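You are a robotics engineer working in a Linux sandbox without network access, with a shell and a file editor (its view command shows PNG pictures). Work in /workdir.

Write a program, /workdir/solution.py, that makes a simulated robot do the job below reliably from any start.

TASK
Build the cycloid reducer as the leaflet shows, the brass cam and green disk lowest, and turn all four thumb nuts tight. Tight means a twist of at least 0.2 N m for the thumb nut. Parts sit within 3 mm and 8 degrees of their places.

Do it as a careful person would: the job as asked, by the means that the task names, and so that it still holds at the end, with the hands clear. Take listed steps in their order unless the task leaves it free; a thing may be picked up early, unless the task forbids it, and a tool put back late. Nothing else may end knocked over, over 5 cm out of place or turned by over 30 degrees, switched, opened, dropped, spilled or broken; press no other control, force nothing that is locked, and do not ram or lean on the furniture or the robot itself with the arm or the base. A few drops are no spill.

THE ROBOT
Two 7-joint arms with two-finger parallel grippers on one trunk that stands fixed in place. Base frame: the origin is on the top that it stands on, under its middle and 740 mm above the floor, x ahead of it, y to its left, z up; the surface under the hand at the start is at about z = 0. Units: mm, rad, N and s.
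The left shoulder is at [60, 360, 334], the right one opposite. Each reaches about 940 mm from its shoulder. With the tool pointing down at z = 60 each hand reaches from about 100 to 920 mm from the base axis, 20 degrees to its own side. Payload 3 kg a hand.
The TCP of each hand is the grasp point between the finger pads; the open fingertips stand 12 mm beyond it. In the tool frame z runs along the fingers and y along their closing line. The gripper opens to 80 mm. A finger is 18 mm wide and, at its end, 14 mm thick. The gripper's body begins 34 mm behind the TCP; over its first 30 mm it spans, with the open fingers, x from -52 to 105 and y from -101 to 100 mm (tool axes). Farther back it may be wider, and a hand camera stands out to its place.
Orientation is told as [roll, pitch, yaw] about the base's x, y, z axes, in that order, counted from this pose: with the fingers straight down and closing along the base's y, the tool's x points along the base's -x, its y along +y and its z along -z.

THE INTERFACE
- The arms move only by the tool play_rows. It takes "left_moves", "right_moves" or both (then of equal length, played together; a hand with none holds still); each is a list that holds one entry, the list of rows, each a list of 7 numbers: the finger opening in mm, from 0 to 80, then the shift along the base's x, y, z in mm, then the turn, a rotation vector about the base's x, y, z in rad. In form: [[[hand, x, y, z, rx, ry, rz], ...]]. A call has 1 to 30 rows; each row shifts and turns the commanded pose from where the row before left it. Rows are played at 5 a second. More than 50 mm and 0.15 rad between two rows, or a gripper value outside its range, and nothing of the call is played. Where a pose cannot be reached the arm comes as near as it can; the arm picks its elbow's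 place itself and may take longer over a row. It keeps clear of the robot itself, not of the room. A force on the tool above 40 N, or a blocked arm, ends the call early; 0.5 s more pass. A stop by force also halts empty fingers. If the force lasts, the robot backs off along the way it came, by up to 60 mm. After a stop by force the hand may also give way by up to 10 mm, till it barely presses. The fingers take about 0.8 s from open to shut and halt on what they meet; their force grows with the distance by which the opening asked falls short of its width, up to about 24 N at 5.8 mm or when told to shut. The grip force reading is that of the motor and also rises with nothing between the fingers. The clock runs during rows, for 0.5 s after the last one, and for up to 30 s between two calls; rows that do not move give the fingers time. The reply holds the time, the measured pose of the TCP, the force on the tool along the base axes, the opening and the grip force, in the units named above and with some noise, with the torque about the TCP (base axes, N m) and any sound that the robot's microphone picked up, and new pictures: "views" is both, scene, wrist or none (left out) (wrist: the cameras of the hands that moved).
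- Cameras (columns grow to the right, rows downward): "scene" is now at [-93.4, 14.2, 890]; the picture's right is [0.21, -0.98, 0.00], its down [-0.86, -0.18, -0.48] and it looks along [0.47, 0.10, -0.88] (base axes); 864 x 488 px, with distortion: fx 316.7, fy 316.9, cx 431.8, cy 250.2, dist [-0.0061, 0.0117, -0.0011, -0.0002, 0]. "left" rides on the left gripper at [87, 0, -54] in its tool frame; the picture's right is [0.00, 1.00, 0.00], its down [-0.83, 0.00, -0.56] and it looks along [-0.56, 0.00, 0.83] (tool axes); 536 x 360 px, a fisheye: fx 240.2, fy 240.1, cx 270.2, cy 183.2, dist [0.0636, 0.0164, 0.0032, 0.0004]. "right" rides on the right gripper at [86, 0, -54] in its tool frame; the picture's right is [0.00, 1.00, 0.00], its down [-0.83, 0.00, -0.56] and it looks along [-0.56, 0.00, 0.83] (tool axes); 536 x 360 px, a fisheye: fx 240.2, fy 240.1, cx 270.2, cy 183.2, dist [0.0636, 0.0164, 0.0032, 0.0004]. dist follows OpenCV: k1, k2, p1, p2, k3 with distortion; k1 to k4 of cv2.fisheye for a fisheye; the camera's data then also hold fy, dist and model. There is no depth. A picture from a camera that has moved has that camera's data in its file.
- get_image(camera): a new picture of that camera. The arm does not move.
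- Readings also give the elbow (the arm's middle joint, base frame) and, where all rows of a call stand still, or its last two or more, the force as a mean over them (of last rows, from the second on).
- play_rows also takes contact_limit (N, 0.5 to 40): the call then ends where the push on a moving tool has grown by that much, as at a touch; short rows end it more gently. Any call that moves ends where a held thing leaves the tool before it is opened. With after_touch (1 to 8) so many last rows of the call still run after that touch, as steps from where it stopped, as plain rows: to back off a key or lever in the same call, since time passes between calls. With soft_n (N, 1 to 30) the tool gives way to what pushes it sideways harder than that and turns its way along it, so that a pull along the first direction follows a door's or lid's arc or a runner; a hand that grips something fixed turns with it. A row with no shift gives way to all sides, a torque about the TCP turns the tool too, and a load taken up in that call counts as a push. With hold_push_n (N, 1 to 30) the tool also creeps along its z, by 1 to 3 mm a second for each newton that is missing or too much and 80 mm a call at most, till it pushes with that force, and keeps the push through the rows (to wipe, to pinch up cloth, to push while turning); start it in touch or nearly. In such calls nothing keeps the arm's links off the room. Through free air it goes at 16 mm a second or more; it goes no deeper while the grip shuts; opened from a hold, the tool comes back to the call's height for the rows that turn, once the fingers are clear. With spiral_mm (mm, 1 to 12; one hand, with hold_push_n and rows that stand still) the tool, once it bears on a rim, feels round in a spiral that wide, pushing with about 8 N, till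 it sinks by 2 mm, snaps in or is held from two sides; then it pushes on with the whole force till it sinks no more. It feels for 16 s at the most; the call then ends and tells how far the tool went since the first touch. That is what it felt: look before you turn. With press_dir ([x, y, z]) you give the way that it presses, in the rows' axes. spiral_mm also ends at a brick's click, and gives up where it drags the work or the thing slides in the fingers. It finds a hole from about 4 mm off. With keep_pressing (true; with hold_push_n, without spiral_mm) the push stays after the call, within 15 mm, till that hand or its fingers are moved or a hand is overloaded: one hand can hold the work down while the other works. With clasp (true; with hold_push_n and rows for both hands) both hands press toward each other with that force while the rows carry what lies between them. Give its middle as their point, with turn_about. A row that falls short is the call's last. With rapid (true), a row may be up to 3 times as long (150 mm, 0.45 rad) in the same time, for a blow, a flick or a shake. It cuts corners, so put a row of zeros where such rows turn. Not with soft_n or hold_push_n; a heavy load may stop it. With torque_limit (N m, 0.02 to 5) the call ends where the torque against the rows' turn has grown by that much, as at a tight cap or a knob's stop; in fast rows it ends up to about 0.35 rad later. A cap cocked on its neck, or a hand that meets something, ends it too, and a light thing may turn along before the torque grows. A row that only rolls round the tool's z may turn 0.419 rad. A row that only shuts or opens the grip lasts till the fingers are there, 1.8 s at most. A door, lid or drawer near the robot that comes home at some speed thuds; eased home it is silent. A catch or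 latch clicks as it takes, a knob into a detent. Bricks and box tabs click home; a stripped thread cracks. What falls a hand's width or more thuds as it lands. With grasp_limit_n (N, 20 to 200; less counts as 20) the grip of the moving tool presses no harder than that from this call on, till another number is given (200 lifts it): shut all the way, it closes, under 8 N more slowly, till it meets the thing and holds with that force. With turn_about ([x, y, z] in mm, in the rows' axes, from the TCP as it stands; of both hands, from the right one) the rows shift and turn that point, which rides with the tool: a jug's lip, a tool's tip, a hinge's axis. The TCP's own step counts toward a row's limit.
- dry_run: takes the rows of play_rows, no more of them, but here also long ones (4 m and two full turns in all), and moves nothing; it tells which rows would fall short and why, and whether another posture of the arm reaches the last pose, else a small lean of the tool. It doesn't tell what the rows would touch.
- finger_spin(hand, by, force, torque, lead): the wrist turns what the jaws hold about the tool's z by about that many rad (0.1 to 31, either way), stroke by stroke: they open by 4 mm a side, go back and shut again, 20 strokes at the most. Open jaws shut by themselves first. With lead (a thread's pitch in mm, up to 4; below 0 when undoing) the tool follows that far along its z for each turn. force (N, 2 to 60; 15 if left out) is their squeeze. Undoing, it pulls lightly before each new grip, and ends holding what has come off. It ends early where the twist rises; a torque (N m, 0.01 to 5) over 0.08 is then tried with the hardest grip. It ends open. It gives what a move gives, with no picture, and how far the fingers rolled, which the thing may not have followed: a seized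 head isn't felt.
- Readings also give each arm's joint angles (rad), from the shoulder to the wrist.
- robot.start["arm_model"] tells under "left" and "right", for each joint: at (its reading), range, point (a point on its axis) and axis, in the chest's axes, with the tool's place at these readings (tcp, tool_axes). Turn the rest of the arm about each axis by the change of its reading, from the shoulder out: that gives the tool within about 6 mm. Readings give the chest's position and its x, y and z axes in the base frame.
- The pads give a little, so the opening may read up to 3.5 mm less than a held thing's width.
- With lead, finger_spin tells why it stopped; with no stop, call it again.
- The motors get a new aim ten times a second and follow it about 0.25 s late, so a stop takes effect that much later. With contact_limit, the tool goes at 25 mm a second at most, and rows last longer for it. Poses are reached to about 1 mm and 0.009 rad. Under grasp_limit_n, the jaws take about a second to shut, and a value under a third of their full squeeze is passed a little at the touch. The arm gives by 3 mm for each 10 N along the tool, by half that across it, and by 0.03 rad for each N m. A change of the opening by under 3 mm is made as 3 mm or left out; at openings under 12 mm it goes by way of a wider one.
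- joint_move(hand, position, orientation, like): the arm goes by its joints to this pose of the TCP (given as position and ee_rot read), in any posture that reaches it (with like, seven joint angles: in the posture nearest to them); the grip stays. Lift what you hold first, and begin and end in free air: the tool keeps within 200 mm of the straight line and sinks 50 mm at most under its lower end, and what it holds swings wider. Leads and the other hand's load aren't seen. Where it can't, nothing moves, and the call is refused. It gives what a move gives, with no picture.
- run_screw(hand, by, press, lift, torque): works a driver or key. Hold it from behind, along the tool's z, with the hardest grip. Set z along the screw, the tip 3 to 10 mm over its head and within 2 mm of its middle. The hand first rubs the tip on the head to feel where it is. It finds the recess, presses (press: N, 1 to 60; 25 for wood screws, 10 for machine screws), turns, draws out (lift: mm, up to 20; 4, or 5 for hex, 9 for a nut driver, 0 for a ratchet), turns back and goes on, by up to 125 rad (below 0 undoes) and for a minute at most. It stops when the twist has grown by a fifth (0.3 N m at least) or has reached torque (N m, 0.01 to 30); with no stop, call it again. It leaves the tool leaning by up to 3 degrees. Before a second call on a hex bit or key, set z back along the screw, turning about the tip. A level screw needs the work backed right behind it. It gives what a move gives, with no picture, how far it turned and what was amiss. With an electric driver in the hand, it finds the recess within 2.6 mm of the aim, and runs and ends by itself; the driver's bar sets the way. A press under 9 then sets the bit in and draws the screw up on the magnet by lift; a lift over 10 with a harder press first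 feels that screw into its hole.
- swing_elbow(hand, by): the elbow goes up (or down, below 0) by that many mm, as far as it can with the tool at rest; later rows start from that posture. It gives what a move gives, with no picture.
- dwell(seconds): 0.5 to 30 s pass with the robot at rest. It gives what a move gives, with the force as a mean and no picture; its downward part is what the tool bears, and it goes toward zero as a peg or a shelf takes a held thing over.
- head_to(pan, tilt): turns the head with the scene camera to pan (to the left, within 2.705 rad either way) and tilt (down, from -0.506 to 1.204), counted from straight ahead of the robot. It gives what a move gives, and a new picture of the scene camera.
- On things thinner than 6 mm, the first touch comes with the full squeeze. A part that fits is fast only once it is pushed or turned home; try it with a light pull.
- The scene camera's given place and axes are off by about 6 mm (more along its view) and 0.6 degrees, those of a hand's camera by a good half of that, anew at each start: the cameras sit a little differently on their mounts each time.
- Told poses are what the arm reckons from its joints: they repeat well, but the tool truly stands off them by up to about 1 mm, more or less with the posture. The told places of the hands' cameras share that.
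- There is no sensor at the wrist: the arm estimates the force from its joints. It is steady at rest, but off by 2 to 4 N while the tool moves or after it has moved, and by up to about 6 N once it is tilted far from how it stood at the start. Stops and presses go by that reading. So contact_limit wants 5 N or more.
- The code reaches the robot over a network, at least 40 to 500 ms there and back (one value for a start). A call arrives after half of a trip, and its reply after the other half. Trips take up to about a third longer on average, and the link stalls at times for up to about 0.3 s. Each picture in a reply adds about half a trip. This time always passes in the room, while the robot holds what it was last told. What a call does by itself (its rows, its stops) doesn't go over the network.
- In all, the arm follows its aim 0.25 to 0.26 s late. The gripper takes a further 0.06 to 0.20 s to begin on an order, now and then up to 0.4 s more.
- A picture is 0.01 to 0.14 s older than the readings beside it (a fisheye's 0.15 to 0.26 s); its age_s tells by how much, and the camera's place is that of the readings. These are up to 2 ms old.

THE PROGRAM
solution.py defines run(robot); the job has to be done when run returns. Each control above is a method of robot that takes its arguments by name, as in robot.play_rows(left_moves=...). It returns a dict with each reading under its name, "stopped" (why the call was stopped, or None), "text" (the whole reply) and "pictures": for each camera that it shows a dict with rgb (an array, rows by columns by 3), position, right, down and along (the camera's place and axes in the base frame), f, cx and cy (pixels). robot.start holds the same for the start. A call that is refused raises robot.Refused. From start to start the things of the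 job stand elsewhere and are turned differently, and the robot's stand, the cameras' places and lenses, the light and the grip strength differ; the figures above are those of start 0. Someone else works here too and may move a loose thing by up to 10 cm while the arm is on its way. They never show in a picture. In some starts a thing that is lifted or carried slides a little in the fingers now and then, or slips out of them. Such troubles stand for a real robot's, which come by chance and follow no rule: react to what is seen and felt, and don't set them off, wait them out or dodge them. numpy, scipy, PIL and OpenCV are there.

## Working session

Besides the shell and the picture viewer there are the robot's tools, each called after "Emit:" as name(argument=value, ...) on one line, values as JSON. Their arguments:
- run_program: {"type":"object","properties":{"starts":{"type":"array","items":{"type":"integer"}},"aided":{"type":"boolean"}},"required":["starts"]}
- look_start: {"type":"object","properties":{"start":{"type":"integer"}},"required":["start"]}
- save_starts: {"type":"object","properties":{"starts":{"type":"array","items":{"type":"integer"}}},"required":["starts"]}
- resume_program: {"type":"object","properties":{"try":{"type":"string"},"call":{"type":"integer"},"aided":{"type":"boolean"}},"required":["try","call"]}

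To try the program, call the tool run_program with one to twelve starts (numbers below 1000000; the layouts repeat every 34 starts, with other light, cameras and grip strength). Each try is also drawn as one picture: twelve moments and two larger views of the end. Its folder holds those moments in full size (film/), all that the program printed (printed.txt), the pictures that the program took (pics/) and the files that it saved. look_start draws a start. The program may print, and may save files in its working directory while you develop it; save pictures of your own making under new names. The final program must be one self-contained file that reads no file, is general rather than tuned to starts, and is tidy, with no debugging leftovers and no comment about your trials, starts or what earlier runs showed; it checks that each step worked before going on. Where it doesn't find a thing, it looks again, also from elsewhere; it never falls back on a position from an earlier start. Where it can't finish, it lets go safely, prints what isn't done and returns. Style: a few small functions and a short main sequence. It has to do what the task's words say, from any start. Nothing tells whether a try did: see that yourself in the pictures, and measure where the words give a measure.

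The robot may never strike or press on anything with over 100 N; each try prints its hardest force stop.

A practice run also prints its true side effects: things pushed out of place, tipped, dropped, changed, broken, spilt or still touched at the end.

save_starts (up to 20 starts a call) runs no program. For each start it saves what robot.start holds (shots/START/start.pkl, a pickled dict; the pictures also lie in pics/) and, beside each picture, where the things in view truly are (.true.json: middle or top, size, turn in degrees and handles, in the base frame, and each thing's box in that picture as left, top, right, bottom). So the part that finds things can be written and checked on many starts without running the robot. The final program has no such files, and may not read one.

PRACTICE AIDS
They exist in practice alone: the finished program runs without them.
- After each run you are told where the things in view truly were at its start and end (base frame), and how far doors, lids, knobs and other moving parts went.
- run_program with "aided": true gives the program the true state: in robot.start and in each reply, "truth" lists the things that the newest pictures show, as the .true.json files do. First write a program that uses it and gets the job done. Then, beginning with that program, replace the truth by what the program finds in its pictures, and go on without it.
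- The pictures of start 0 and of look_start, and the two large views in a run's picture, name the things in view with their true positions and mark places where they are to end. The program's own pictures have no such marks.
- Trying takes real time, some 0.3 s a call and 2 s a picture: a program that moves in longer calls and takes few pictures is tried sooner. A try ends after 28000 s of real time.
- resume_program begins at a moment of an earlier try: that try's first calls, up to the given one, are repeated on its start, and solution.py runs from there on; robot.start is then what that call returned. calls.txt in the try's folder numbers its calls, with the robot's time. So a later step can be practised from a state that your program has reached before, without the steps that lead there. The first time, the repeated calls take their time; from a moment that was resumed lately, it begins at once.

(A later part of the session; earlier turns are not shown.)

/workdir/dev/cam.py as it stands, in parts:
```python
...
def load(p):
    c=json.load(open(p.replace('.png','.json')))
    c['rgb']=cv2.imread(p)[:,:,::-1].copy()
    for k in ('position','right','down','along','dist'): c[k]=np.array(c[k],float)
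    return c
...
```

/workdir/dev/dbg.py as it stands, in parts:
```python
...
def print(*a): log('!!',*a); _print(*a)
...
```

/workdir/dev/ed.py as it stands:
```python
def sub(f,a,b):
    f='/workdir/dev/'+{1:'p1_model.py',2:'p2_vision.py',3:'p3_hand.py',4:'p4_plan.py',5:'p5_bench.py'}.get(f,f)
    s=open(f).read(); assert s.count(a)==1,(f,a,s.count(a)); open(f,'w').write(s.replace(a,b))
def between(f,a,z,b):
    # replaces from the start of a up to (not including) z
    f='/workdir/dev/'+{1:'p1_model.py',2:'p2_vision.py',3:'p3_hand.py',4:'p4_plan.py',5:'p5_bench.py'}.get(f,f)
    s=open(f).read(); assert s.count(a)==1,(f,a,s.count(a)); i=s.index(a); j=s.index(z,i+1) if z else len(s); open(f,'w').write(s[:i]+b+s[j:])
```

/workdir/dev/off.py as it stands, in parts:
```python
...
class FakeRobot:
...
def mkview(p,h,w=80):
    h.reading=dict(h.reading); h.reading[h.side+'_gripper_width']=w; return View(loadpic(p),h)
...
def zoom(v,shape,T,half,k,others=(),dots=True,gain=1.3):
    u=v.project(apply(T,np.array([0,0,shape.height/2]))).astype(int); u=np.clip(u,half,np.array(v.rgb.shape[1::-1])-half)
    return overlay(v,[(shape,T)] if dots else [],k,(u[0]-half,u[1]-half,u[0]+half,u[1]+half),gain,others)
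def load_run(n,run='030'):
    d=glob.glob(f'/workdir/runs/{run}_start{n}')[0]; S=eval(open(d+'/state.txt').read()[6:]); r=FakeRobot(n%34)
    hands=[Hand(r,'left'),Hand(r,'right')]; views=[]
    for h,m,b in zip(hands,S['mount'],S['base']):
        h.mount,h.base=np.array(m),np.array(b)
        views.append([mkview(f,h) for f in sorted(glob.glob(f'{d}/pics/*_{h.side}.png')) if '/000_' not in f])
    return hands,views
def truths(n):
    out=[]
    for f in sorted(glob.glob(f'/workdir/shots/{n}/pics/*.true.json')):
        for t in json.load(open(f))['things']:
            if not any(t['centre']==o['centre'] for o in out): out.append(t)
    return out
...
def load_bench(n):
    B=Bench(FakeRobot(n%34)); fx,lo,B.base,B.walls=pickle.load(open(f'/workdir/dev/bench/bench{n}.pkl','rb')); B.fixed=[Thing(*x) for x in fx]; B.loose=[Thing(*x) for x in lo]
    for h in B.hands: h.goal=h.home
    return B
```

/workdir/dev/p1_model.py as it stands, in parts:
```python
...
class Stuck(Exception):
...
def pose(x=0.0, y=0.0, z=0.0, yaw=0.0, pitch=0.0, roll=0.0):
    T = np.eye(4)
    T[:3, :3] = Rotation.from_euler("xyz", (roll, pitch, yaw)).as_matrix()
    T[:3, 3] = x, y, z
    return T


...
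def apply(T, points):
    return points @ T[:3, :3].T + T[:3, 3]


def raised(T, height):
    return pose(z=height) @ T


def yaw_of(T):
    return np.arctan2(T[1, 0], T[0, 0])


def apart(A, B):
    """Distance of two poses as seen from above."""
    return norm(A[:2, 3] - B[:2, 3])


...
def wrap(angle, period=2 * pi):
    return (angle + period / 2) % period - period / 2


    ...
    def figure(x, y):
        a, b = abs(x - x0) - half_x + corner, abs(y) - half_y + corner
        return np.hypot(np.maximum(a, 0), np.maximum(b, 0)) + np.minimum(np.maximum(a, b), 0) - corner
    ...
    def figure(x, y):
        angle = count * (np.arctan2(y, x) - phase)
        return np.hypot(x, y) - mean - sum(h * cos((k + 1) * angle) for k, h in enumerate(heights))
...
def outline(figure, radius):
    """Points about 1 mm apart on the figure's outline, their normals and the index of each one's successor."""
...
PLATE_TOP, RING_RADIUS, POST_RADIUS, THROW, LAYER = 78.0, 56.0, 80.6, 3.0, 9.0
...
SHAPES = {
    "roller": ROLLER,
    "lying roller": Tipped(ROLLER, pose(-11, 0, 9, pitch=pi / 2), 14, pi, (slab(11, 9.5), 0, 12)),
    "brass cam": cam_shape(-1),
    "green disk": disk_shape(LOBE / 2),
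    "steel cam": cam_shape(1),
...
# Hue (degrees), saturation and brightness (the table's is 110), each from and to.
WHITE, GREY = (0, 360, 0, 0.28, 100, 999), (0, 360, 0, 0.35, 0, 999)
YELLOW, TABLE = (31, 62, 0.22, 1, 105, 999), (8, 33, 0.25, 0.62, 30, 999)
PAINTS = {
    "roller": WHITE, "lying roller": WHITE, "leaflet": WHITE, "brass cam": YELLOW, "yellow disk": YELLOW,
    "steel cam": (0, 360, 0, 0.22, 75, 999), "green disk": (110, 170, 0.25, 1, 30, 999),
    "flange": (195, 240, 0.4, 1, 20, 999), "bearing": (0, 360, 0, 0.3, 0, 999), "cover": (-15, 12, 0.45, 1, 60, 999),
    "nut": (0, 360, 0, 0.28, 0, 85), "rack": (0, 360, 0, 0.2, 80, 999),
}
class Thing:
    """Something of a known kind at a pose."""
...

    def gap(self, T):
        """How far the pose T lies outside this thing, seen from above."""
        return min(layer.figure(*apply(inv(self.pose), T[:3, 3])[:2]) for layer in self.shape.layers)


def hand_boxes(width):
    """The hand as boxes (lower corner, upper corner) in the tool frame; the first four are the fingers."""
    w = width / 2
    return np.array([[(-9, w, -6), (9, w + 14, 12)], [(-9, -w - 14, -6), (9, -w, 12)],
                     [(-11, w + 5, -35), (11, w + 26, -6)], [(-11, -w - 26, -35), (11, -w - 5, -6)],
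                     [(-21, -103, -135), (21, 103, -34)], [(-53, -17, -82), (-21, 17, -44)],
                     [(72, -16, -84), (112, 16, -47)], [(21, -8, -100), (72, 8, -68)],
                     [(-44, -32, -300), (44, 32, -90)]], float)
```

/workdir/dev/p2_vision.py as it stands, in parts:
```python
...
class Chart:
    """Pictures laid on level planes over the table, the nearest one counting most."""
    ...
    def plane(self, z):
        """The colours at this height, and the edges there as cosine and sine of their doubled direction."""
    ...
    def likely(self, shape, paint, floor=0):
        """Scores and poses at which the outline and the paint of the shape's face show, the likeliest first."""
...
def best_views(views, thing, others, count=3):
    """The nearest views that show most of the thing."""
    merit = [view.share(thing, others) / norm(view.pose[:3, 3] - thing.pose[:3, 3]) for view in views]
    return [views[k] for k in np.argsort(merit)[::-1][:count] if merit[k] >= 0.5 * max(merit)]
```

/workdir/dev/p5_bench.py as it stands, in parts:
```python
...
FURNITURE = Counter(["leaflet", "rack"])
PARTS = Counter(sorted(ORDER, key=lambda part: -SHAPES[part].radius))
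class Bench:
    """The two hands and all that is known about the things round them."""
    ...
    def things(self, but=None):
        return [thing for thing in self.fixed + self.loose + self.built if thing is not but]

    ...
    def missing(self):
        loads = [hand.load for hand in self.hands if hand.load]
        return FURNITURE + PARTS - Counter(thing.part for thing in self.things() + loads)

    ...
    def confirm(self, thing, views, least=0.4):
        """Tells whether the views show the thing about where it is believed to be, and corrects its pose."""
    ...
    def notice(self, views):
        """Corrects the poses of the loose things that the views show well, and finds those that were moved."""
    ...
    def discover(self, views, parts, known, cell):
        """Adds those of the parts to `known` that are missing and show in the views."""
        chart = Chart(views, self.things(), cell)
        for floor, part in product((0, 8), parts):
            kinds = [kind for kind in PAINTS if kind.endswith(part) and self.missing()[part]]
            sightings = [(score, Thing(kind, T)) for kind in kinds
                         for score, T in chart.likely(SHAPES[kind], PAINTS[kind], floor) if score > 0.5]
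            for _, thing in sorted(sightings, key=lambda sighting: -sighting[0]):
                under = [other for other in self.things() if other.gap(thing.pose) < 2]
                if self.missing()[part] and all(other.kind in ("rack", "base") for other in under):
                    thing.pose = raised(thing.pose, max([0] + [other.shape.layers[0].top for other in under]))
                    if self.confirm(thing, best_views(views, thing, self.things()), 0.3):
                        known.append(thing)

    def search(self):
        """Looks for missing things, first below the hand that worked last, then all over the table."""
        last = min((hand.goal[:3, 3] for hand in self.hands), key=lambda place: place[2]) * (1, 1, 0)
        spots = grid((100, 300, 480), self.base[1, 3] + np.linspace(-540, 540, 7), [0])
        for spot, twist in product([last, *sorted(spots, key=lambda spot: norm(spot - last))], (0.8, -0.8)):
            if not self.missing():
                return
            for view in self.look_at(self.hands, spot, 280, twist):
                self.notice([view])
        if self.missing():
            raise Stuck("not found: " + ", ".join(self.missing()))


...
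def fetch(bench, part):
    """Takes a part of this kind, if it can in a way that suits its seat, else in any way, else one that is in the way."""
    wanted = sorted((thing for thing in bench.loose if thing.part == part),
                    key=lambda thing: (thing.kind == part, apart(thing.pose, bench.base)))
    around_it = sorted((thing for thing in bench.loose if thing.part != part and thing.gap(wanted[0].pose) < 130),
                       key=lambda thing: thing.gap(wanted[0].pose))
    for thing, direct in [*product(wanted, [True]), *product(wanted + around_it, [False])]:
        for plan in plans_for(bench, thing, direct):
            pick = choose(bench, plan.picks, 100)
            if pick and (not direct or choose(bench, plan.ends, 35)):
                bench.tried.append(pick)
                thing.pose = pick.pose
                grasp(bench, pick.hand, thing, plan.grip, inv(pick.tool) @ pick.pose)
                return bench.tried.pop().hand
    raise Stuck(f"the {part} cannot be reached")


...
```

Emit:
run_program(starts=[22,23,25,26,27,28,29,30,31,32], aided=true)

```text
start 22: the program ran to its end; ended at 118 s after 65 calls; force stops 0; side effects: none; picture: runs/035_start22/film.png
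truly, at the start (base frame, mm): ring roller middle [198.0, 159.0, 11.0], turned -40.0 degrees; ring roller middle [367.0, -207.0, 11.0], turned -166.0 degrees; ring roller middle [369.0, -156.0, 11.0], turned 92.0 degrees; ring roller middle [189.0, 92.0, 11.0], turned -160.0 degrees; ring roller middle [386.0, -323.0, 11.0], turned -174.0 degrees; ring roller middle [214.0, -41.0, 11.0], turned 150.0 degrees; ring roller middle [186.0, 17.0, 11.0], turned 164.0 degrees; ring roller middle [238.0, -337.0, 11.0], turned 132.0 degrees; brass cam middle [493.0, 90.0, 5.0], turned -122.0 degrees; lobed disk middle [219.0, 258.0, 4.0], turned 119.0 degrees; steel cam middle [129.0, 63.0, 5.0], turned 117.0 degrees; lobed disk middle [510.0, 405.0, 4.0], turned 49.0 degrees; output flange middle [457.0, -149.0, 25.0], turned 71.0 degrees; ball bearing middle [96.0, -96.0, 6.0], turned 9.0 degrees; spider cover middle [414.0, 222.0, 4.0], turned 32.0 degrees; thumb nut middle [596.0, -245.0, 6.0], turned -118.0 degrees
truly, at the end (base frame, mm): ring roller middle [198.0, 159.0, 11.0], turned -40.0 degrees; ring roller middle [367.0, -207.0, 11.0], turned -166.0 degrees; ring roller middle [369.0, -156.0, 11.0], turned 92.0 degrees; ring roller middle [189.0, 92.0, 11.0], turned -160.0 degrees; ring roller middle [386.0, -323.0, 11.0], turned -174.0 degrees; ring roller middle [214.0, -41.0, 11.0], turned 150.0 degrees; ring roller middle [186.0, 17.0, 11.0], turned 164.0 degrees; ring roller middle [238.0, -337.0, 11.0], turned 132.0 degrees; brass cam middle [493.0, 90.0, 5.0], turned -122.0 degrees; lobed disk middle [219.0, 258.0, 4.0], turned 119.0 degrees; steel cam middle [129.0, 63.0, 5.0], turned 117.0 degrees; lobed disk middle [510.0, 405.0, 4.0], turned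 49.0 degrees; output flange middle [457.0, -149.0, 25.0], turned 71.0 degrees; ball bearing middle [96.0, -96.0, 6.0], turned 9.0 degrees; spider cover middle [414.0, 222.0, 4.0], turned 32.0 degrees; thumb nut middle [596.0, -245.0, 6.0], turned -118.0 degrees
missing after survey {} walls [ 813. -723.] base [ 310.1   50.4    0.2]
calls 65 cpu 35

start 23: the program ran to its end; ended at 117 s after 65 calls; force stops 0; side effects: none; picture: runs/035_start23/film.png
truly, at the start (base frame, mm): ring roller middle [120.0, -21.0, 11.0], turned 142.0 degrees; ring roller middle [459.0, 154.0, 11.0], turned 22.0 degrees; ring roller middle [208.0, -3.0, 11.0], turned -82.0 degrees; ring roller middle [305.0, -427.0, 11.0], turned 74.0 degrees; ring roller middle [391.0, -201.0, 11.0], turned 1.0 degrees; ring roller middle [522.0, -40.0, 11.0], turned -3.0 degrees; ring roller middle [351.0, -150.0, 11.0], turned 18.0 degrees; ring roller middle [449.0, -341.0, 11.0], turned 84.0 degrees; brass cam middle [367.0, 240.0, 5.0], turned -103.0 degrees; lobed disk middle [209.0, 248.0, 4.0], turned 71.0 degrees; steel cam middle [514.0, 107.0, 5.0], turned 83.0 degrees; lobed disk middle [221.0, 470.0, 4.0], turned -59.0 degrees; output flange middle [425.0, -140.0, 25.0], turned -90.0 degrees; ball bearing middle [411.0, -261.0, 6.0], turned -117.0 degrees; spider cover middle [450.0, -13.0, 4.0], turned -175.0 degrees; thumb nut middle [551.0, -285.0, 6.0], turned -60.0 degrees
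truly, at the end (base frame, mm): ring roller middle [120.0, -21.0, 11.0], turned 142.0 degrees; ring roller middle [459.0, 154.0, 11.0], turned 22.0 degrees; ring roller middle [208.0, -3.0, 11.0], turned -82.0 degrees; ring roller middle [305.0, -427.0, 11.0], turned 74.0 degrees; ring roller middle [391.0, -201.0, 11.0], turned 1.0 degrees; ring roller middle [522.0, -40.0, 11.0], turned -3.0 degrees; ring roller middle [351.0, -150.0, 11.0], turned 18.0 degrees; ring roller middle [449.0, -341.0, 11.0], turned 84.0 degrees; brass cam middle [367.0, 240.0, 5.0], turned -103.0 degrees; lobed disk middle [209.0, 248.0, 4.0], turned 71.0 degrees; steel cam middle [514.0, 107.0, 5.0], turned 83.0 degrees; lobed disk middle [221.0, 470.0, 4.0], turned -59.0 degrees; output flange middle [425.0, -140.0, 25.0], turned -90.0 degrees; ball bearing middle [411.0, -261.0, 6.0], turned -117.0 degrees; spider cover middle [450.0, -13.0, 4.0], turned -175.0 degrees; thumb nut middle [551.0, -285.0, 6.0], turned -60.0 degrees
missing after survey {} walls [ 813. -719.] base [ 309.8   50.4    0.3]
calls 65 cpu 36

start 25: the program ran to its end; ended at 157 s after 68 calls; force stops 0; side effects: none; picture: runs/035_start25/film.png
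truly, at the start (base frame, mm): ring roller middle [403.0, -73.0, 11.0], turned 56.0 degrees; ring roller middle [427.0, -255.0, 11.0], turned -172.0 degrees; ring roller middle [458.0, -184.0, 11.0], turned 81.0 degrees; ring roller middle [434.0, -292.0, 11.0], turned -112.0 degrees; ring roller middle [136.0, -21.0, 11.0], turned -18.0 degrees; ring roller middle [317.0, 157.0, 9.0], turned 164.0 degrees; ring roller middle [165.0, 54.0, 11.0], turned 173.0 degrees; ring roller middle [207.0, -7.0, 11.0], turned 142.0 degrees; brass cam middle [227.0, 43.0, 5.0], turned 171.0 degrees; lobed disk middle [148.0, 180.0, 4.0], turned -164.0 degrees; steel cam middle [431.0, 114.0, 5.0], turned -94.0 degrees; lobed disk middle [205.0, 467.0, 4.0], turned 140.0 degrees; output flange middle [527.0, -319.0, 25.0], turned -144.0 degrees; ball bearing middle [423.0, 45.0, 6.0], turned 115.0 degrees; spider cover middle [478.0, 410.0, 4.0], turned -71.0 degrees; thumb nut middle [399.0, -166.0, 6.0], turned -107.0 degrees
truly, at the end (base frame, mm): ring roller middle [403.0, -73.0, 11.0], turned 56.0 degrees; ring roller middle [427.0, -255.0, 11.0], turned -172.0 degrees; ring roller middle [458.0, -184.0, 11.0], turned 81.0 degrees; ring roller middle [434.0, -292.0, 11.0], turned -112.0 degrees; ring roller middle [136.0, -21.0, 11.0], turned -18.0 degrees; ring roller middle [317.0, 157.0, 9.0], turned 164.0 degrees; ring roller middle [165.0, 54.0, 11.0], turned 173.0 degrees; ring roller middle [207.0, -7.0, 11.0], turned 142.0 degrees; brass cam middle [227.0, 43.0, 5.0], turned 171.0 degrees; lobed disk middle [148.0, 180.0, 4.0], turned -164.0 degrees; steel cam middle [431.0, 114.0, 5.0], turned -94.0 degrees; lobed disk middle [205.0, 467.0, 4.0], turned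 140.0 degrees; output flange middle [527.0, -319.0, 25.0], turned -144.0 degrees; ball bearing middle [423.0, 45.0, 6.0], turned 115.0 degrees; spider cover middle [478.0, 410.0, 4.0], turned -71.0 degrees; thumb nut middle [399.0, -166.0, 6.0], turned -107.0 degrees
missing after survey {'brass cam': 1} walls [ 807. -719.] base [ 310.2   50.5    0.1]
calls 68 cpu 40

start 26: the program ran to its end; ended at 111 s after 65 calls; force stops 0; side effects: none; picture: runs/035_start26/film.png
truly, at the start (base frame, mm): ring roller middle [445.0, -288.0, 11.0], turned -113.0 degrees; ring roller middle [302.0, -415.0, 17.0], turned -119.0 degrees; ring roller middle [430.0, -377.0, 11.0], turned -27.0 degrees; ring roller middle [393.0, -319.0, 11.0], turned 76.0 degrees; ring roller middle [328.0, -557.0, 11.0], turned -63.0 degrees; ring roller middle [191.0, -212.0, 11.0], turned -37.0 degrees; ring roller middle [433.0, -249.0, 11.0], turned -9.0 degrees; ring roller middle [168.0, -126.0, 11.0], turned -104.0 degrees; brass cam middle [410.0, 105.0, 5.0], turned 4.0 degrees; lobed disk middle [126.0, -27.0, 4.0], turned 62.0 degrees; steel cam middle [105.0, 217.0, 5.0], turned 173.0 degrees; lobed disk middle [288.0, 122.0, 4.0], turned 43.0 degrees; output flange middle [469.0, -52.0, 25.0], turned 159.0 degrees; ball bearing middle [483.0, -613.0, 6.0], turned 58.0 degrees; spider cover middle [522.0, 154.0, 4.0], turned -179.0 degrees; thumb nut middle [301.0, -496.0, 6.0], turned -140.0 degrees
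truly, at the end (base frame, mm): ring roller middle [445.0, -288.0, 11.0], turned -113.0 degrees; ring roller middle [302.0, -415.0, 17.0], turned -119.0 degrees; ring roller middle [430.0, -377.0, 11.0], turned -27.0 degrees; ring roller middle [393.0, -319.0, 11.0], turned 76.0 degrees; ring roller middle [328.0, -557.0, 11.0], turned -63.0 degrees; ring roller middle [191.0, -212.0, 11.0], turned -37.0 degrees; ring roller middle [433.0, -249.0, 11.0], turned -9.0 degrees; ring roller middle [168.0, -126.0, 11.0], turned -104.0 degrees; brass cam middle [410.0, 105.0, 5.0], turned 4.0 degrees; lobed disk middle [126.0, -27.0, 4.0], turned 62.0 degrees; steel cam middle [105.0, 217.0, 5.0], turned 173.0 degrees; lobed disk middle [288.0, 122.0, 4.0], turned 43.0 degrees; output flange middle [469.0, -52.0, 25.0], turned 159.0 degrees; ball bearing middle [483.0, -613.0, 6.0], turned 58.0 degrees; spider cover middle [522.0, 154.0, 4.0], turned -179.0 degrees; thumb nut middle [301.0, -496.0, 6.0], turned -140.0 degrees
missing after survey {} walls [ 813. -908.] base [ 309.8 -149.8   -0. ]
calls 65 cpu 35

start 27: the program ran to its end; ended at 112 s after 65 calls; force stops 0; side effects: none; picture: runs/035_start27/film.png
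truly, at the start (base frame, mm): ring roller middle [175.0, -140.0, 11.0], turned -114.0 degrees; ring roller middle [249.0, -24.0, 11.0], turned 9.0 degrees; ring roller middle [439.0, -194.0, 11.0], turned 20.0 degrees; ring roller middle [556.0, -332.0, 11.0], turned -158.0 degrees; ring roller middle [280.0, -182.0, 17.0], turned -149.0 degrees; ring roller middle [313.0, -24.0, 11.0], turned 112.0 degrees; ring roller middle [284.0, -237.0, 17.0], turned 151.0 degrees; ring roller middle [503.0, -21.0, 11.0], turned 117.0 degrees; brass cam middle [434.0, 90.0, 5.0], turned 102.0 degrees; lobed disk middle [150.0, 112.0, 4.0], turned 0.0 degrees; steel cam middle [433.0, 156.0, 5.0], turned 52.0 degrees; lobed disk middle [384.0, 583.0, 4.0], turned -108.0 degrees; output flange middle [407.0, -89.0, 25.0], turned 120.0 degrees; ball bearing middle [184.0, -11.0, 6.0], turned 89.0 degrees; spider cover middle [453.0, 336.0, 4.0], turned 91.0 degrees; thumb nut middle [385.0, -220.0, 6.0], turned -82.0 degrees
truly, at the end (base frame, mm): ring roller middle [175.0, -140.0, 11.0], turned -114.0 degrees; ring roller middle [249.0, -24.0, 11.0], turned 9.0 degrees; ring roller middle [439.0, -194.0, 11.0], turned 20.0 degrees; ring roller middle [556.0, -332.0, 11.0], turned -158.0 degrees; ring roller middle [280.0, -182.0, 17.0], turned -149.0 degrees; ring roller middle [313.0, -24.0, 11.0], turned 112.0 degrees; ring roller middle [284.0, -237.0, 17.0], turned 151.0 degrees; ring roller middle [503.0, -21.0, 11.0], turned 117.0 degrees; brass cam middle [434.0, 90.0, 5.0], turned 102.0 degrees; lobed disk middle [150.0, 112.0, 4.0], turned 0.0 degrees; steel cam middle [433.0, 156.0, 5.0], turned 52.0 degrees; lobed disk middle [384.0, 583.0, 4.0], turned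 -108.0 degrees; output flange middle [407.0, -89.0, 25.0], turned 120.0 degrees; ball bearing middle [184.0, -11.0, 6.0], turned 89.0 degrees; spider cover middle [453.0, 336.0, 4.0], turned 91.0 degrees; thumb nut middle [385.0, -220.0, 6.0], turned -82.0 degrees
missing after survey {} walls [ 822. -671.] base [ 310.   100.3    0. ]
calls 65 cpu 34

start 28: the program ran to its end; ended at 109 s after 65 calls; force stops 0; side effects: none; picture: runs/035_start28/film.png
truly, at the start (base frame, mm): ring roller middle [464.0, 116.0, 11.0], turned 43.0 degrees; ring roller middle [178.0, 189.0, 11.0], turned -157.0 degrees; ring roller middle [467.0, 71.0, 11.0], turned -137.0 degrees; ring roller middle [326.0, -331.0, 11.0], turned -4.0 degrees; ring roller middle [197.0, 84.0, 11.0], turned 1.0 degrees; ring roller middle [464.0, -41.0, 11.0], turned -153.0 degrees; ring roller middle [512.0, -207.0, 11.0], turned -111.0 degrees; ring roller middle [371.0, -85.0, 11.0], turned 81.0 degrees; brass cam middle [509.0, 366.0, 5.0], turned 42.0 degrees; lobed disk middle [235.0, 372.0, 4.0], turned 90.0 degrees; steel cam middle [362.0, 382.0, 5.0], turned -92.0 degrees; lobed disk middle [328.0, 504.0, 4.0], turned 103.0 degrees; output flange middle [124.0, -16.0, 25.0], turned 145.0 degrees; ball bearing middle [403.0, -280.0, 6.0], turned 35.0 degrees; spider cover middle [482.0, 218.0, 4.0], turned 90.0 degrees; thumb nut middle [408.0, -36.0, 6.0], turned 68.0 degrees
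truly, at the end (base frame, mm): ring roller middle [464.0, 116.0, 11.0], turned 43.0 degrees; ring roller middle [178.0, 189.0, 11.0], turned -157.0 degrees; ring roller middle [467.0, 71.0, 11.0], turned -137.0 degrees; ring roller middle [326.0, -331.0, 11.0], turned -4.0 degrees; ring roller middle [197.0, 84.0, 11.0], turned 1.0 degrees; ring roller middle [464.0, -41.0, 11.0], turned -153.0 degrees; ring roller middle [512.0, -207.0, 11.0], turned -111.0 degrees; ring roller middle [371.0, -85.0, 11.0], turned 81.0 degrees; brass cam middle [509.0, 366.0, 5.0], turned 42.0 degrees; lobed disk middle [235.0, 372.0, 4.0], turned 90.0 degrees; steel cam middle [362.0, 382.0, 5.0], turned -92.0 degrees; lobed disk middle [328.0, 504.0, 4.0], turned 103.0 degrees; output flange middle [124.0, -16.0, 25.0], turned 145.0 degrees; ball bearing middle [403.0, -280.0, 6.0], turned 35.0 degrees; spider cover middle [482.0, 218.0, 4.0], turned 90.0 degrees; thumb nut middle [408.0, -36.0, 6.0], turned 68.0 degrees
missing after survey {} walls [ 819. -623.] base [310.1 149.5  -0.1]
calls 65 cpu 34

start 29: the program ran to its end; ended at 120 s after 65 calls; force stops 0; side effects: none; picture: runs/035_start29/film.png
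truly, at the start (base frame, mm): ring roller middle [288.0, 39.0, 11.0], turned -97.0 degrees; ring roller middle [534.0, -131.0, 11.0], turned -58.0 degrees; ring roller middle [279.0, -119.0, 17.0], turned 162.0 degrees; ring roller middle [175.0, 22.0, 11.0], turned -153.0 degrees; ring roller middle [212.0, 224.0, 11.0], turned -139.0 degrees; ring roller middle [449.0, 180.0, 11.0], turned 95.0 degrees; ring roller middle [95.0, -149.0, 11.0], turned -90.0 degrees; ring roller middle [433.0, -277.0, 11.0], turned 27.0 degrees; brass cam middle [438.0, 564.0, 5.0], turned -81.0 degrees; lobed disk middle [105.0, 167.0, 4.0], turned -174.0 degrees; steel cam middle [494.0, 43.0, 5.0], turned -147.0 degrees; lobed disk middle [254.0, 483.0, 4.0], turned 42.0 degrees; output flange middle [399.0, -62.0, 25.0], turned -78.0 degrees; ball bearing middle [456.0, -172.0, 6.0], turned 127.0 degrees; spider cover middle [429.0, 372.0, 4.0], turned -59.0 degrees; thumb nut middle [256.0, -277.0, 6.0], turned 80.0 degrees
truly, at the end (base frame, mm): ring roller middle [288.0, 39.0, 11.0], turned -97.0 degrees; ring roller middle [534.0, -131.0, 11.0], turned -58.0 degrees; ring roller middle [279.0, -119.0, 17.0], turned 162.0 degrees; ring roller middle [175.0, 22.0, 11.0], turned -153.0 degrees; ring roller middle [212.0, 224.0, 11.0], turned -139.0 degrees; ring roller middle [449.0, 180.0, 11.0], turned 95.0 degrees; ring roller middle [95.0, -149.0, 11.0], turned -90.0 degrees; ring roller middle [433.0, -277.0, 11.0], turned 27.0 degrees; brass cam middle [438.0, 564.0, 5.0], turned -81.0 degrees; lobed disk middle [105.0, 167.0, 4.0], turned -174.0 degrees; steel cam middle [494.0, 43.0, 5.0], turned -147.0 degrees; lobed disk middle [254.0, 483.0, 4.0], turned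 42.0 degrees; output flange middle [399.0, -62.0, 25.0], turned -78.0 degrees; ball bearing middle [456.0, -172.0, 6.0], turned 127.0 degrees; spider cover middle [429.0, 372.0, 4.0], turned -59.0 degrees; thumb nut middle [256.0, -277.0, 6.0], turned 80.0 degrees
missing after survey {} walls [ 813. -624.] base [310.  150.7  -0.1]
calls 65 cpu 35

start 30: the program ran to its end; ended at 106 s after 65 calls; force stops 0; side effects: none; picture: runs/035_start30/film.png
truly, at the start (base frame, mm): ring roller middle [182.0, 51.0, 11.0], turned -92.0 degrees; ring roller middle [420.0, -106.0, 11.0], turned -169.0 degrees; ring roller middle [140.0, 5.0, 11.0], turned 44.0 degrees; ring roller middle [494.0, -158.0, 11.0], turned -94.0 degrees; ring roller middle [383.0, -269.0, 11.0], turned -84.0 degrees; ring roller middle [486.0, -314.0, 11.0], turned 44.0 degrees; ring roller middle [438.0, -285.0, 11.0], turned -145.0 degrees; ring roller middle [487.0, -105.0, 11.0], turned 27.0 degrees; brass cam middle [180.0, -84.0, 5.0], turned 127.0 degrees; lobed disk middle [153.0, 175.0, 4.0], turned -40.0 degrees; steel cam middle [448.0, 117.0, 5.0], turned -160.0 degrees; lobed disk middle [242.0, 451.0, 4.0], turned 6.0 degrees; output flange middle [461.0, -18.0, 25.0], turned -87.0 degrees; ball bearing middle [562.0, -248.0, 6.0], turned -19.0 degrees; spider cover middle [412.0, 402.0, 4.0], turned 103.0 degrees; thumb nut middle [456.0, -228.0, 6.0], turned 110.0 degrees
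truly, at the end (base frame, mm): ring roller middle [182.0, 51.0, 11.0], turned -92.0 degrees; ring roller middle [420.0, -106.0, 11.0], turned -169.0 degrees; ring roller middle [140.0, 5.0, 11.0], turned 44.0 degrees; ring roller middle [494.0, -158.0, 11.0], turned -94.0 degrees; ring roller middle [383.0, -269.0, 11.0], turned -84.0 degrees; ring roller middle [486.0, -314.0, 11.0], turned 44.0 degrees; ring roller middle [438.0, -285.0, 11.0], turned -145.0 degrees; ring roller middle [487.0, -105.0, 11.0], turned 27.0 degrees; brass cam middle [180.0, -84.0, 5.0], turned 127.0 degrees; lobed disk middle [153.0, 175.0, 4.0], turned -40.0 degrees; steel cam middle [448.0, 117.0, 5.0], turned -160.0 degrees; lobed disk middle [242.0, 451.0, 4.0], turned 6.0 degrees; output flange middle [461.0, -18.0, 25.0], turned -87.0 degrees; ball bearing middle [562.0, -248.0, 6.0], turned -19.0 degrees; spider cover middle [412.0, 402.0, 4.0], turned 103.0 degrees; thumb nut middle [456.0, -228.0, 6.0], turned 110.0 degrees
missing after survey {} walls [ 813. -722.] base [ 310.2   50.3    0.2]
calls 65 cpu 35

start 31: the program ran to its end; ended at 111 s after 65 calls; force stops 0; side effects: none; picture: runs/035_start31/film.png
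truly, at the start (base frame, mm): ring roller middle [242.0, -30.0, 11.0], turned 45.0 degrees; ring roller middle [197.0, -291.0, 11.0], turned 32.0 degrees; ring roller middle [268.0, -283.0, 11.0], turned -11.0 degrees; ring roller middle [388.0, -361.0, 17.0], turned 60.0 degrees; ring roller middle [330.0, -26.0, 11.0], turned -20.0 degrees; ring roller middle [375.0, -263.0, 11.0], turned -52.0 degrees; ring roller middle [449.0, -162.0, 11.0], turned 144.0 degrees; ring roller middle [213.0, -578.0, 11.0], turned -44.0 degrees; brass cam middle [422.0, -76.0, 5.0], turned 60.0 degrees; lobed disk middle [138.0, 2.0, 4.0], turned -96.0 degrees; steel cam middle [368.0, 74.0, 5.0], turned -74.0 degrees; lobed disk middle [167.0, 196.0, 4.0], turned 2.0 degrees; output flange middle [161.0, -136.0, 25.0], turned -21.0 degrees; ball bearing middle [510.0, -581.0, 6.0], turned -126.0 degrees; spider cover middle [479.0, 136.0, 4.0], turned -91.0 degrees; thumb nut middle [488.0, -371.0, 6.0], turned 12.0 degrees
truly, at the end (base frame, mm): ring roller middle [242.0, -30.0, 11.0], turned 45.0 degrees; ring roller middle [197.0, -291.0, 11.0], turned 32.0 degrees; ring roller middle [268.0, -283.0, 11.0], turned -11.0 degrees; ring roller middle [388.0, -361.0, 17.0], turned 60.0 degrees; ring roller middle [330.0, -26.0, 11.0], turned -20.0 degrees; ring roller middle [375.0, -263.0, 11.0], turned -52.0 degrees; ring roller middle [449.0, -162.0, 11.0], turned 144.0 degrees; ring roller middle [213.0, -578.0, 11.0], turned -44.0 degrees; brass cam middle [422.0, -76.0, 5.0], turned 60.0 degrees; lobed disk middle [138.0, 2.0, 4.0], turned -96.0 degrees; steel cam middle [368.0, 74.0, 5.0], turned -74.0 degrees; lobed disk middle [167.0, 196.0, 4.0], turned 2.0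 degrees; output flange middle [161.0, -136.0, 25.0], turned -21.0 degrees; ball bearing middle [510.0, -581.0, 6.0], turned -126.0 degrees; spider cover middle [479.0, 136.0, 4.0], turned -91.0 degrees; thumb nut middle [488.0, -371.0, 6.0], turned 12.0 degrees
missing after survey {} walls [ 810. -905.] base [ 309.5 -150.    -0.2]
calls 65 cpu 34

start 32: the program ran to its end; ended at 105 s after 65 calls; force stops 0; side effects: none; picture: runs/035_start32/film.png
truly, at the start (base frame, mm): ring roller middle [111.0, 20.0, 11.0], turned 103.0 degrees; ring roller middle [445.0, -299.0, 11.0], turned 144.0 degrees; ring roller middle [218.0, -114.0, 11.0], turned 24.0 degrees; ring roller middle [148.0, -151.0, 11.0], turned -36.0 degrees; ring roller middle [405.0, -16.0, 11.0], turned -56.0 degrees; ring roller middle [318.0, -294.0, 17.0], turned 30.0 degrees; ring roller middle [187.0, -7.0, 11.0], turned -33.0 degrees; ring roller middle [50.0, -104.0, 11.0], turned -104.0 degrees; brass cam middle [208.0, 52.0, 5.0], turned -150.0 degrees; lobed disk middle [215.0, 466.0, 4.0], turned 140.0 degrees; steel cam middle [513.0, 364.0, 5.0], turned 118.0 degrees; lobed disk middle [393.0, 431.0, 4.0], turned -84.0 degrees; output flange middle [493.0, -145.0, 25.0], turned -180.0 degrees; ball bearing middle [309.0, -373.0, 6.0], turned 138.0 degrees; spider cover middle [380.0, 231.0, 4.0], turned -105.0 degrees; thumb nut middle [498.0, 28.0, 6.0], turned 89.0 degrees
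truly, at the end (base frame, mm): ring roller middle [111.0, 20.0, 11.0], turned 103.0 degrees; ring roller middle [445.0, -299.0, 11.0], turned 144.0 degrees; ring roller middle [218.0, -114.0, 11.0], turned 24.0 degrees; ring roller middle [148.0, -151.0, 11.0], turned -36.0 degrees; ring roller middle [405.0, -16.0, 11.0], turned -56.0 degrees; ring roller middle [318.0, -294.0, 17.0], turned 30.0 degrees; ring roller middle [187.0, -7.0, 11.0], turned -33.0 degrees; ring roller middle [50.0, -104.0, 11.0], turned -104.0 degrees; brass cam middle [208.0, 52.0, 5.0], turned -150.0 degrees; lobed disk middle [215.0, 466.0, 4.0], turned 140.0 degrees; steel cam middle [513.0, 364.0, 5.0], turned 118.0 degrees; lobed disk middle [393.0, 431.0, 4.0], turned -84.0 degrees; output flange middle [493.0, -145.0, 25.0], turned -180.0 degrees; ball bearing middle [309.0, -373.0, 6.0], turned 138.0 degrees; spider cover middle [380.0, 231.0, 4.0], turned -105.0 degrees; thumb nut middle [498.0, 28.0, 6.0], turned 89.0 degrees
missing after survey {} walls [ 819. -716.] base [ 310.4   50.     0. ]
calls 65 cpu 35
```

```bash
cd /workdir; for d in runs/03[45]_start*; do n=${d##*start}; cp $d/state_*.pkl dev/bench/bench$n.pkl; done; cd dev; python3 - <<'E'
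from ed import *
sub('off.py',"pickle.load(open(f'/workdir/dev/bench/bench{n}.pkl','rb')); B.fixed","pickle.load(open(f'/workdir/dev/bench/bench{n}.pkl','rb'))[:4]; B.fixed")
E
export OMP_NUM_THREADS=1 OPENBLAS_NUM_THREADS=1; python3 t_plan.py 4 5 8 9 11 12 15 16 17 19 21 > /tmp/a.txt & python3 t_plan.py 22 23 25 26 27 28 29 30 31 32 > /tmp/b.txt; wait; cat /tmp/a.txt /tmp/b.txt; grep -c joint_move ../runs/03[45]_start*/log.txt | tr '\n' ' '; grep -h "NO\|FAILED" ../runs/03[45]_start*/log.txt | cut -c1-200 | head
```

```text
L 4 yelL11 53 s
L 5 [yellow disk r257 l 9 n31] 44 s
L 8  40 s
L 9  53 s
L 11 [brass cam r152 NONE [208.14 396.15]] yelR14 54 s
L 12 [yellow disk r322 l 3 n47] 53 s
L 15 nutR13/0.9 44 s
L 16  45 s
L 17 [yellow disk r296 l 4 n37] 53 s
L 19 [yellow disk r252 l 9 n27] 47 s
L 21 [yellow disk r222 l 10 n17] 52 s
L 22  56 s
L 23 [yellow disk r195 l 11 n15] 56 s
L 25 [brass cam r359 l 13 n9] [yellow disk r181 l 12 n11] 51 s
L 26  43 s
L 27  59 s
L 28 [yellow disk r304 l 3 n43] 57 s
L 29 [yellow disk r230 l 10 n23] 51 s
L 30 [yellow disk r203 l 10 n17] 59 s
L 31  39 s
L 32 braR16/0.5 [green disk r186 l 11 n10] 53 s
../runs/034_start11/log.txt:0 ../runs/034_start12/log.txt:1 ../runs/034_start15/log.txt:0 ../runs/034_start16/log.txt:0 ../runs/034_start17/log.txt:0 ../runs/034_start19/log.txt:0 ../runs/034_start21/log.txt:0 ../runs/034_start4/log.txt:0 ../runs/034_start5/log.txt:0 ../runs/034_start8/log.txt:0 ../runs/034_start9/log.txt:0 ../runs/035_start22/log.txt:0 ../runs/035_start23/log.txt:0 ../runs/035_start25/log.txt:0 ../runs/035_start26/log.txt:0 ../runs/035_start27/log.txt:0 ../runs/035_start28/log.txt:0 ../runs/035_start29/log.txt:0 ../runs/035_start30/log.txt:0 ../runs/035_start31/log.txt:0 ../runs/035_start32/log.txt:0 
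```

```bash
cd /workdir/dev; cat > t_cmp.py <<'E'
from off import *
for n in range(1,34):
    B=load_bench(n); tr=truths(n); out=[]
    for t in B.loose:
        d,o=min(((norm(t.pose[:2,3]-o['centre'][:2]),o) for o in tr),key=lambda x:x[0])
        if t.kind=='nut' and d>10: out.append(f'n({t.pose[0,3]:.0f},{t.pose[1,3]:.0f},{t.pose[2,3]:.0f})')
        elif d>4 or o['name'].split()[-1]!=t.kind.split()[-1] or abs(o['foot_top_z'][0]-t.pose[2,3])>1.5: out.append(f'BAD {t.kind} {t.pose[:3,3]} d{d:.0f} {o["name"]} {o["centre"]}')
        elif 'cam' in t.kind:
            e=wrap(yaw_of(t.pose)-np.radians(o['yaw'])+pi*(t.kind[0]=='s'))
            if abs(e)>.25: out.append(f'YAW {t.kind} {np.degrees(e):.0f}')
    print(n,' '.join(out))
E
python3 t_cmp.py; grep -v "pic " ../runs/034_start11/log.txt | grep -i "brass" | cut -c1-170; grep -v "pic " ../runs/035_start25/log.txt | grep -i "brass" | cut -c1-170
```

```text
1 n(369,-107,0) n(334,-155,-0) n(448,-83,0)
2 n(521,-370,-0) n(369,-486,-0) n(467,-241,-0)
3 BAD yellow disk [106.31 504.74   0.03] d196 lobed disk [195.0, 330.0, 4.0] n(500,-217,-0) n(207,-260,-0)
4 n(401,-221,-0) n(351,-299,0)
5 n(437,-130,-0) n(410,-298,-0) n(322,29,-0)
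6 n(616,-304,-0) n(405,-442,-0) n(410,-224,-0) BAD lying roller [ 211.47 -190.37   -0.  ] d1 ring roller [212.0, -190.0, 9.0]
7 n(401,-469,-0) n(450,-546,-0) n(391,-291,-0)
8 n(593,-367,-0) n(193,-546,-0) n(121,-209,0)
9 n(390,-470,-0) n(380,-293,0) n(459,-21,-0)
10 n(260,-423,-0) n(374,-221,-0) n(54,-237,-0) BAD lying roller [ 189.31 -361.9     0.01] d2 ring roller [188.0, -361.0, 9.0]
11 n(397,-336,0) n(369,-401,0) n(318,-463,0) BAD brass cam [208.14 396.15  -0.  ] d35 lobed disk [199.0, 430.0, 4.0]
12 n(102,-84,-0) n(412,-359,0) n(259,-245,-0)
13 n(418,-369,-0) n(572,-514,0) n(418,-298,-0) BAD lying roller [ 164.79 -400.88   -0.  ] d1 ring roller [165.0, -402.0, 9.0]
14 n(431,-390,0) n(568,-413,-0) n(227,-537,-0)
15 n(473,-72,-0) n(175,-433,-0) n(262,-554,-0) BAD lying roller [ 366.86 -286.79   -0.01] d1 ring roller [367.0, -286.0, 9.0]
16 n(288,-462,-0) n(103,-223,-0) n(382,-238,-0)
17 n(405,-197,-0) n(491,-257,-0) n(540,-139,0)
18 n(392,-444,-0) n(172,-651,-0)
19 n(647,-204,-0) n(333,-356,-0) n(187,-231,-0)
20 n(481,-201,0) n(453,-537,0) n(450,-609,-0) BAD lying roller [ 228.9  -385.37    0.  ] d1 ring roller [228.0, -386.0, 9.0]
21 n(457,8,-0) n(263,-272,-0) n(447,-229,-0)
22 n(497,-274,-0) n(364,-96,-0) n(423,33,-0)
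23 n(516,-161,-0) n(579,-192,-0) n(119,-204,-0)
24 n(537,-217,0) n(351,-329,-0) n(492,-31,-0)
25 n(424,-470,0) n(370,-477,0) n(294,-383,0) BAD lying roller [317.55 157.18   0.  ] d1 ring roller [317.0, 157.0, 9.0]
26 n(378,-401,-0) n(504,-206,-0) n(442,-206,0)
27 n(388,-386,0) n(506,-187,-0) n(458,-303,0)
28 n(578,-334,-0) n(384,-163,-0) n(463,10,-0)
29 n(514,-68,0) n(443,106,-0) n(380,-268,-0)
30 n(497,-414,0) n(331,-350,0) n(76,-195,-0)
31 n(436,-510,-0) n(315,-605,-0) n(160,-420,-0)
32 n(419,-466,-0) n(603,-277,0) n(467,-233,-0)
33 n(454,-393,-0) n(557,-523,-0) n(256,-579,-0)
!! missing after survey {'brass cam': 1} walls [ 810. -719.] base [ 310.1   50.1    0.2]
    fit confirm<discover brass cam 0.32 [ 0.6  1.  -0.   0.  -0.   0.1] at [208.1 396.2  -0. ]
!! missing after survey {'brass cam': 1} walls [ 807. -719.] base [ 310.2   50.5    0.1]
    fit confirm<discover brass cam 0.94 [ 0.1 -0.4 -0.  -0.  -0.   0.1] at [228.   42.9  -0. ]
```

```bash
cd /workdir/dev; cat >> off.py <<'E'
def load_state(run,call=None):
    d=glob.glob(f'/workdir/runs/{run}')[0]; n=int(d.split('start')[-1])
    fs=sorted(glob.glob(d+'/state_*.pkl')); f=fs[0] if call is None else f'{d}/state_{call:04d}.pkl'
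    fx,lo,base,walls,bu,H=pickle.load(open(f,'rb')); B=Bench(FakeRobot(n%34)); T=lambda ts:[Thing(*t) for t in ts]
    B.fixed,B.loose,B.built,B.base,B.walls=T(fx),T(lo),T(bu),base,walls
    for h,x in zip(B.hands,H): h.__dict__.update(x); h.load=h.load and Thing(*h.load)
    B.files=[f for f in sorted(glob.glob(d+'/pics/*.png')) if '/000_' not in f]
    B.view=lambda f,w=80:mkview(f if isinstance(f,str) else glob.glob(f'{d}/pics/{f:03d}_*.png')[0],B.hands['right' in (f if isinstance(f,str) else glob.glob(f'{d}/pics/{f:03d}_*.png')[0])],w)
    return B
E
cat > t_x.py <<'E'
from off import *
ims=[]
for run,xy in (('034_start11',(168,37)),('035_start25',(227,43))):
    B=load_state(run); V=[B.view(f) for f in B.files]; B.loose=[t for t in B.loose if t.kind!='brass cam']
    c=Chart(V[:20],B.fixed,1.5); L=c.likely(SHAPES['brass cam'],PAINTS['brass cam'])
    print([(round(float(s),2),T[:2,3].round()) for s,T in L[:4]])
    col=c.plane(9)[0]; i,j=np.argmin(abs(c.xs-xy[0])),np.argmin(abs(c.ys-xy[1]))
    ims.append(cv2.resize(np.clip(col[i-40:i+40,j-40:j+40,::-1],0,255).astype('uint8'),None,fx=4,fy=4))
    print(cv2.cvtColor(col[i-6:i+7:3,j-6:j+7:3].copy(),cv2.COLOR_RGB2HSV).reshape(-1,3)[::3].round(2).tolist())
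    th=Thing('brass cam',pose(*xy)); v=best_views(V,th,B.things(),1)[0]; ims.append(zoom(v,th.shape,th.pose,40,4,dots=False,gain=1))
cv2.imwrite('../pics/a.png',np.hstack(ims))
E
python3 t_x.py
```

```text
[(0.5, array([228., 414.])), (0.5, array([206., 398.])), (0.5, array([180., 404.])), (0.5, array([180., 456.]))]
[[34.33000183105469, 0.6899999976158142, 96.83999633789062], [35.75, 0.7699999809265137, 106.0], [35.90999984741211, 0.7799999713897705, 102.58999633789062], [36.31999969482422, 0.7699999809265137, 106.54000091552734], [18.100000381469727, 0.9200000166893005, 27.540000915527344], [36.279998779296875, 0.7699999809265137, 104.47000122070312], [33.93000030517578, 0.7200000286102295, 78.55999755859375], [35.9900016784668, 0.7799999713897705, 106.25], [36.060001373291016, 0.7599999904632568, 109.79000091552734]]
[(0.47, array([240., 455.])), (0.47, array([222., 435.])), (0.46, array([182., 485.])), (0.46, array([194., 435.]))]
[[38.02000045776367, 0.6700000166893005, 140.3000030517578], [39.130001068115234, 0.7300000190734863, 142.33999633789062], [38.81999969482422, 0.7300000190734863, 135.58999633789062], [38.650001525878906, 0.7300000190734863, 136.52000427246094], [31.5, 0.6899999976158142, 36.58000183105469], [37.41999816894531, 0.7200000286102295, 83.86000061035156], [37.369998931884766, 0.6399999856948853, 72.51000213623047], [37.470001220703125, 0.7599999904632568, 81.83000183105469], [36.84000015258789, 0.75, 85.37000274658203]]
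```

View /workdir/pics/a.png

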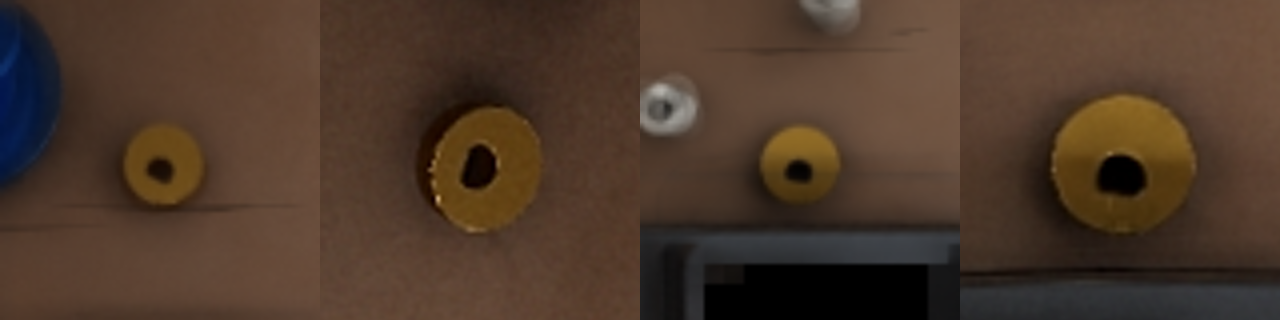

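```bash
cd /workdir/dev; python3 - <<'E'
from ed import *
between(1,"    def gap(self, T):","def hand_boxes",'''    def floor(self, T):
        """The height of the highest face of this thing that lies below the pose T."""
        x, y, z = apply(inv(self.pose), T[:3, 3])
        return max([0] + [self.pose[2, 3] + top for figure, _, top, _, _ in self.shape.layers if top < z + 2 and figure(x, y) < 0])

    def clashes(self, other):
        """Tells whether the other thing would reach into this one."""
        rim, face = outline(other.shape.face.figure, other.shape.radius)[0], other.shape.face
        x, y, z = apply(inv(self.pose) @ other.pose, np.c_[rim, np.full(len(rim), (face.bottom + face.top) / 2)]).T
        return any(((figure(x, y) < -2) & (bottom < z) & (z < top)).any() for figure, bottom, top, _, _ in self.shape.layers)


''')
sub(1,"WHITE, GREY = (0, 360, 0, 0.28, 100, 999)","WHITE, GREY = (0, 360, 0, 0.28, 80, 999)")
sub(1,"YELLOW, TABLE = (31, 62, 0.22, 1, 105, 999)","YELLOW, TABLE = (31, 62, 0.22, 1, 55, 999)")
sub(1,'"steel cam": (0, 360, 0, 0.22, 75, 999)','"steel cam": (0, 360, 0, 0.22, 55, 999)')
between(5,"        for floor, part in product((0, 8), parts):","    def search(",'''        for floor, part in product((0, 8, PLATE_TOP), parts):
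            kinds = [kind for kind in PAINTS if kind.endswith(part) and self.missing()[part]]
            sightings = [(score, Thing(kind, raised(T, floor + 7))) for kind in kinds
                         for score, T in chart.likely(SHAPES[kind], PAINTS[kind], floor) if score > 0.5]
            for _, thing in sorted(sightings, key=lambda sighting: -sighting[0]):
                thing.pose[2, 3] = max(other.floor(thing.pose) for other in self.things())
                if (self.missing()[part] and abs(thing.pose[2, 3] - floor) < 9
                        and not any(other.clashes(thing) for other in self.things())
                        and self.confirm(thing, best_views(views, thing, self.things()), 0.35)):
                    known.append(thing)

''')
sub(5,'''    around_it = sorted((thing for thing in bench.loose if thing.part != part and thing.gap(wanted[0].pose) < 130),
                       key=lambda thing: thing.gap(wanted[0].pose))
''','''    gaps = {thing: apart(thing.pose, wanted[0].pose) - thing.shape.radius for thing in bench.loose if thing.part != part}
    around_it = sorted((thing for thing in gaps if gaps[thing] < 130), key=gaps.get)
''')
sub(1,"top < z + 2 and figure(x, y) < 0])","top < z and figure(x, y) < 0])")
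E
cat > t_det.py <<'E'
from off import *
from collections import defaultdict
R={int(d.split('start')[-1]):d.split('/')[-1] for d in glob.glob('../runs/03[45]_*')}
for n in map(int,sys.argv[1:]):
    old=load_bench(n); tr=truths(n)
    if n in R: B=load_state(R[n]); V=[B.view(f) for f in B.files[:20]]
    else:
        B=load_bench(n); B.hands,(a,b)=load_run(n); V=a[:10]+b[:10]
    B.loose=[]; B.fixed=[t for t in B.fixed if t.kind not in FURNITURE]
    ms={}; conf=Bench.confirm
    def fit2(shape,guess,*a,_f=globals().get('_fit') or fit,**k):
        T,m=_f(shape,guess,*a,**k); ms[T.tobytes()]=m; return T,m
    import off; off.__dict__.setdefault('_fit',off.fit); _fit=off._fit; off.fit=fit2
    B.notice(V); out=[]
    for t in B.loose+B.fixed[4:]:
        m=ms[t.pose.tobytes()]; d=min([norm(t.pose[:3,3]-o.pose[:3,3]) for o in old.loose+old.fixed if o.kind==t.kind]+[999])
        if d>3 or m<.6: out.append(f"{'NEW ' if d>3 else ''}{t.kind}{t.pose[:3,3].round()} {m:.2f}")
    # false candidates that would pass if one of each kind were missing
    k0=len(B.loose); B.missing=lambda:Counter(list(PARTS)); B.discover(V,PARTS,B.loose,1.5)
    out+=[f"FALSE {t.kind}{t.pose[:3,3].round()} {ms[t.pose.tobytes()]:.2f}" for t in B.loose[k0:]]
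    print(n,k0,' '.join(out),flush=True)
E
export OMP_NUM_THREADS=1 OPENBLAS_NUM_THREADS=1; time (python3 t_det.py $(seq 1 2 33) > /tmp/a.txt & python3 t_det.py $(seq 2 2 33) > /tmp/b.txt; wait); sort -n /tmp/a.txt /tmp/b.txt | cut -c1-260
```

```text
Still running in the background as job /tmp/bash_jobs.1000/1cae065e1f55 (pid 6574).
```

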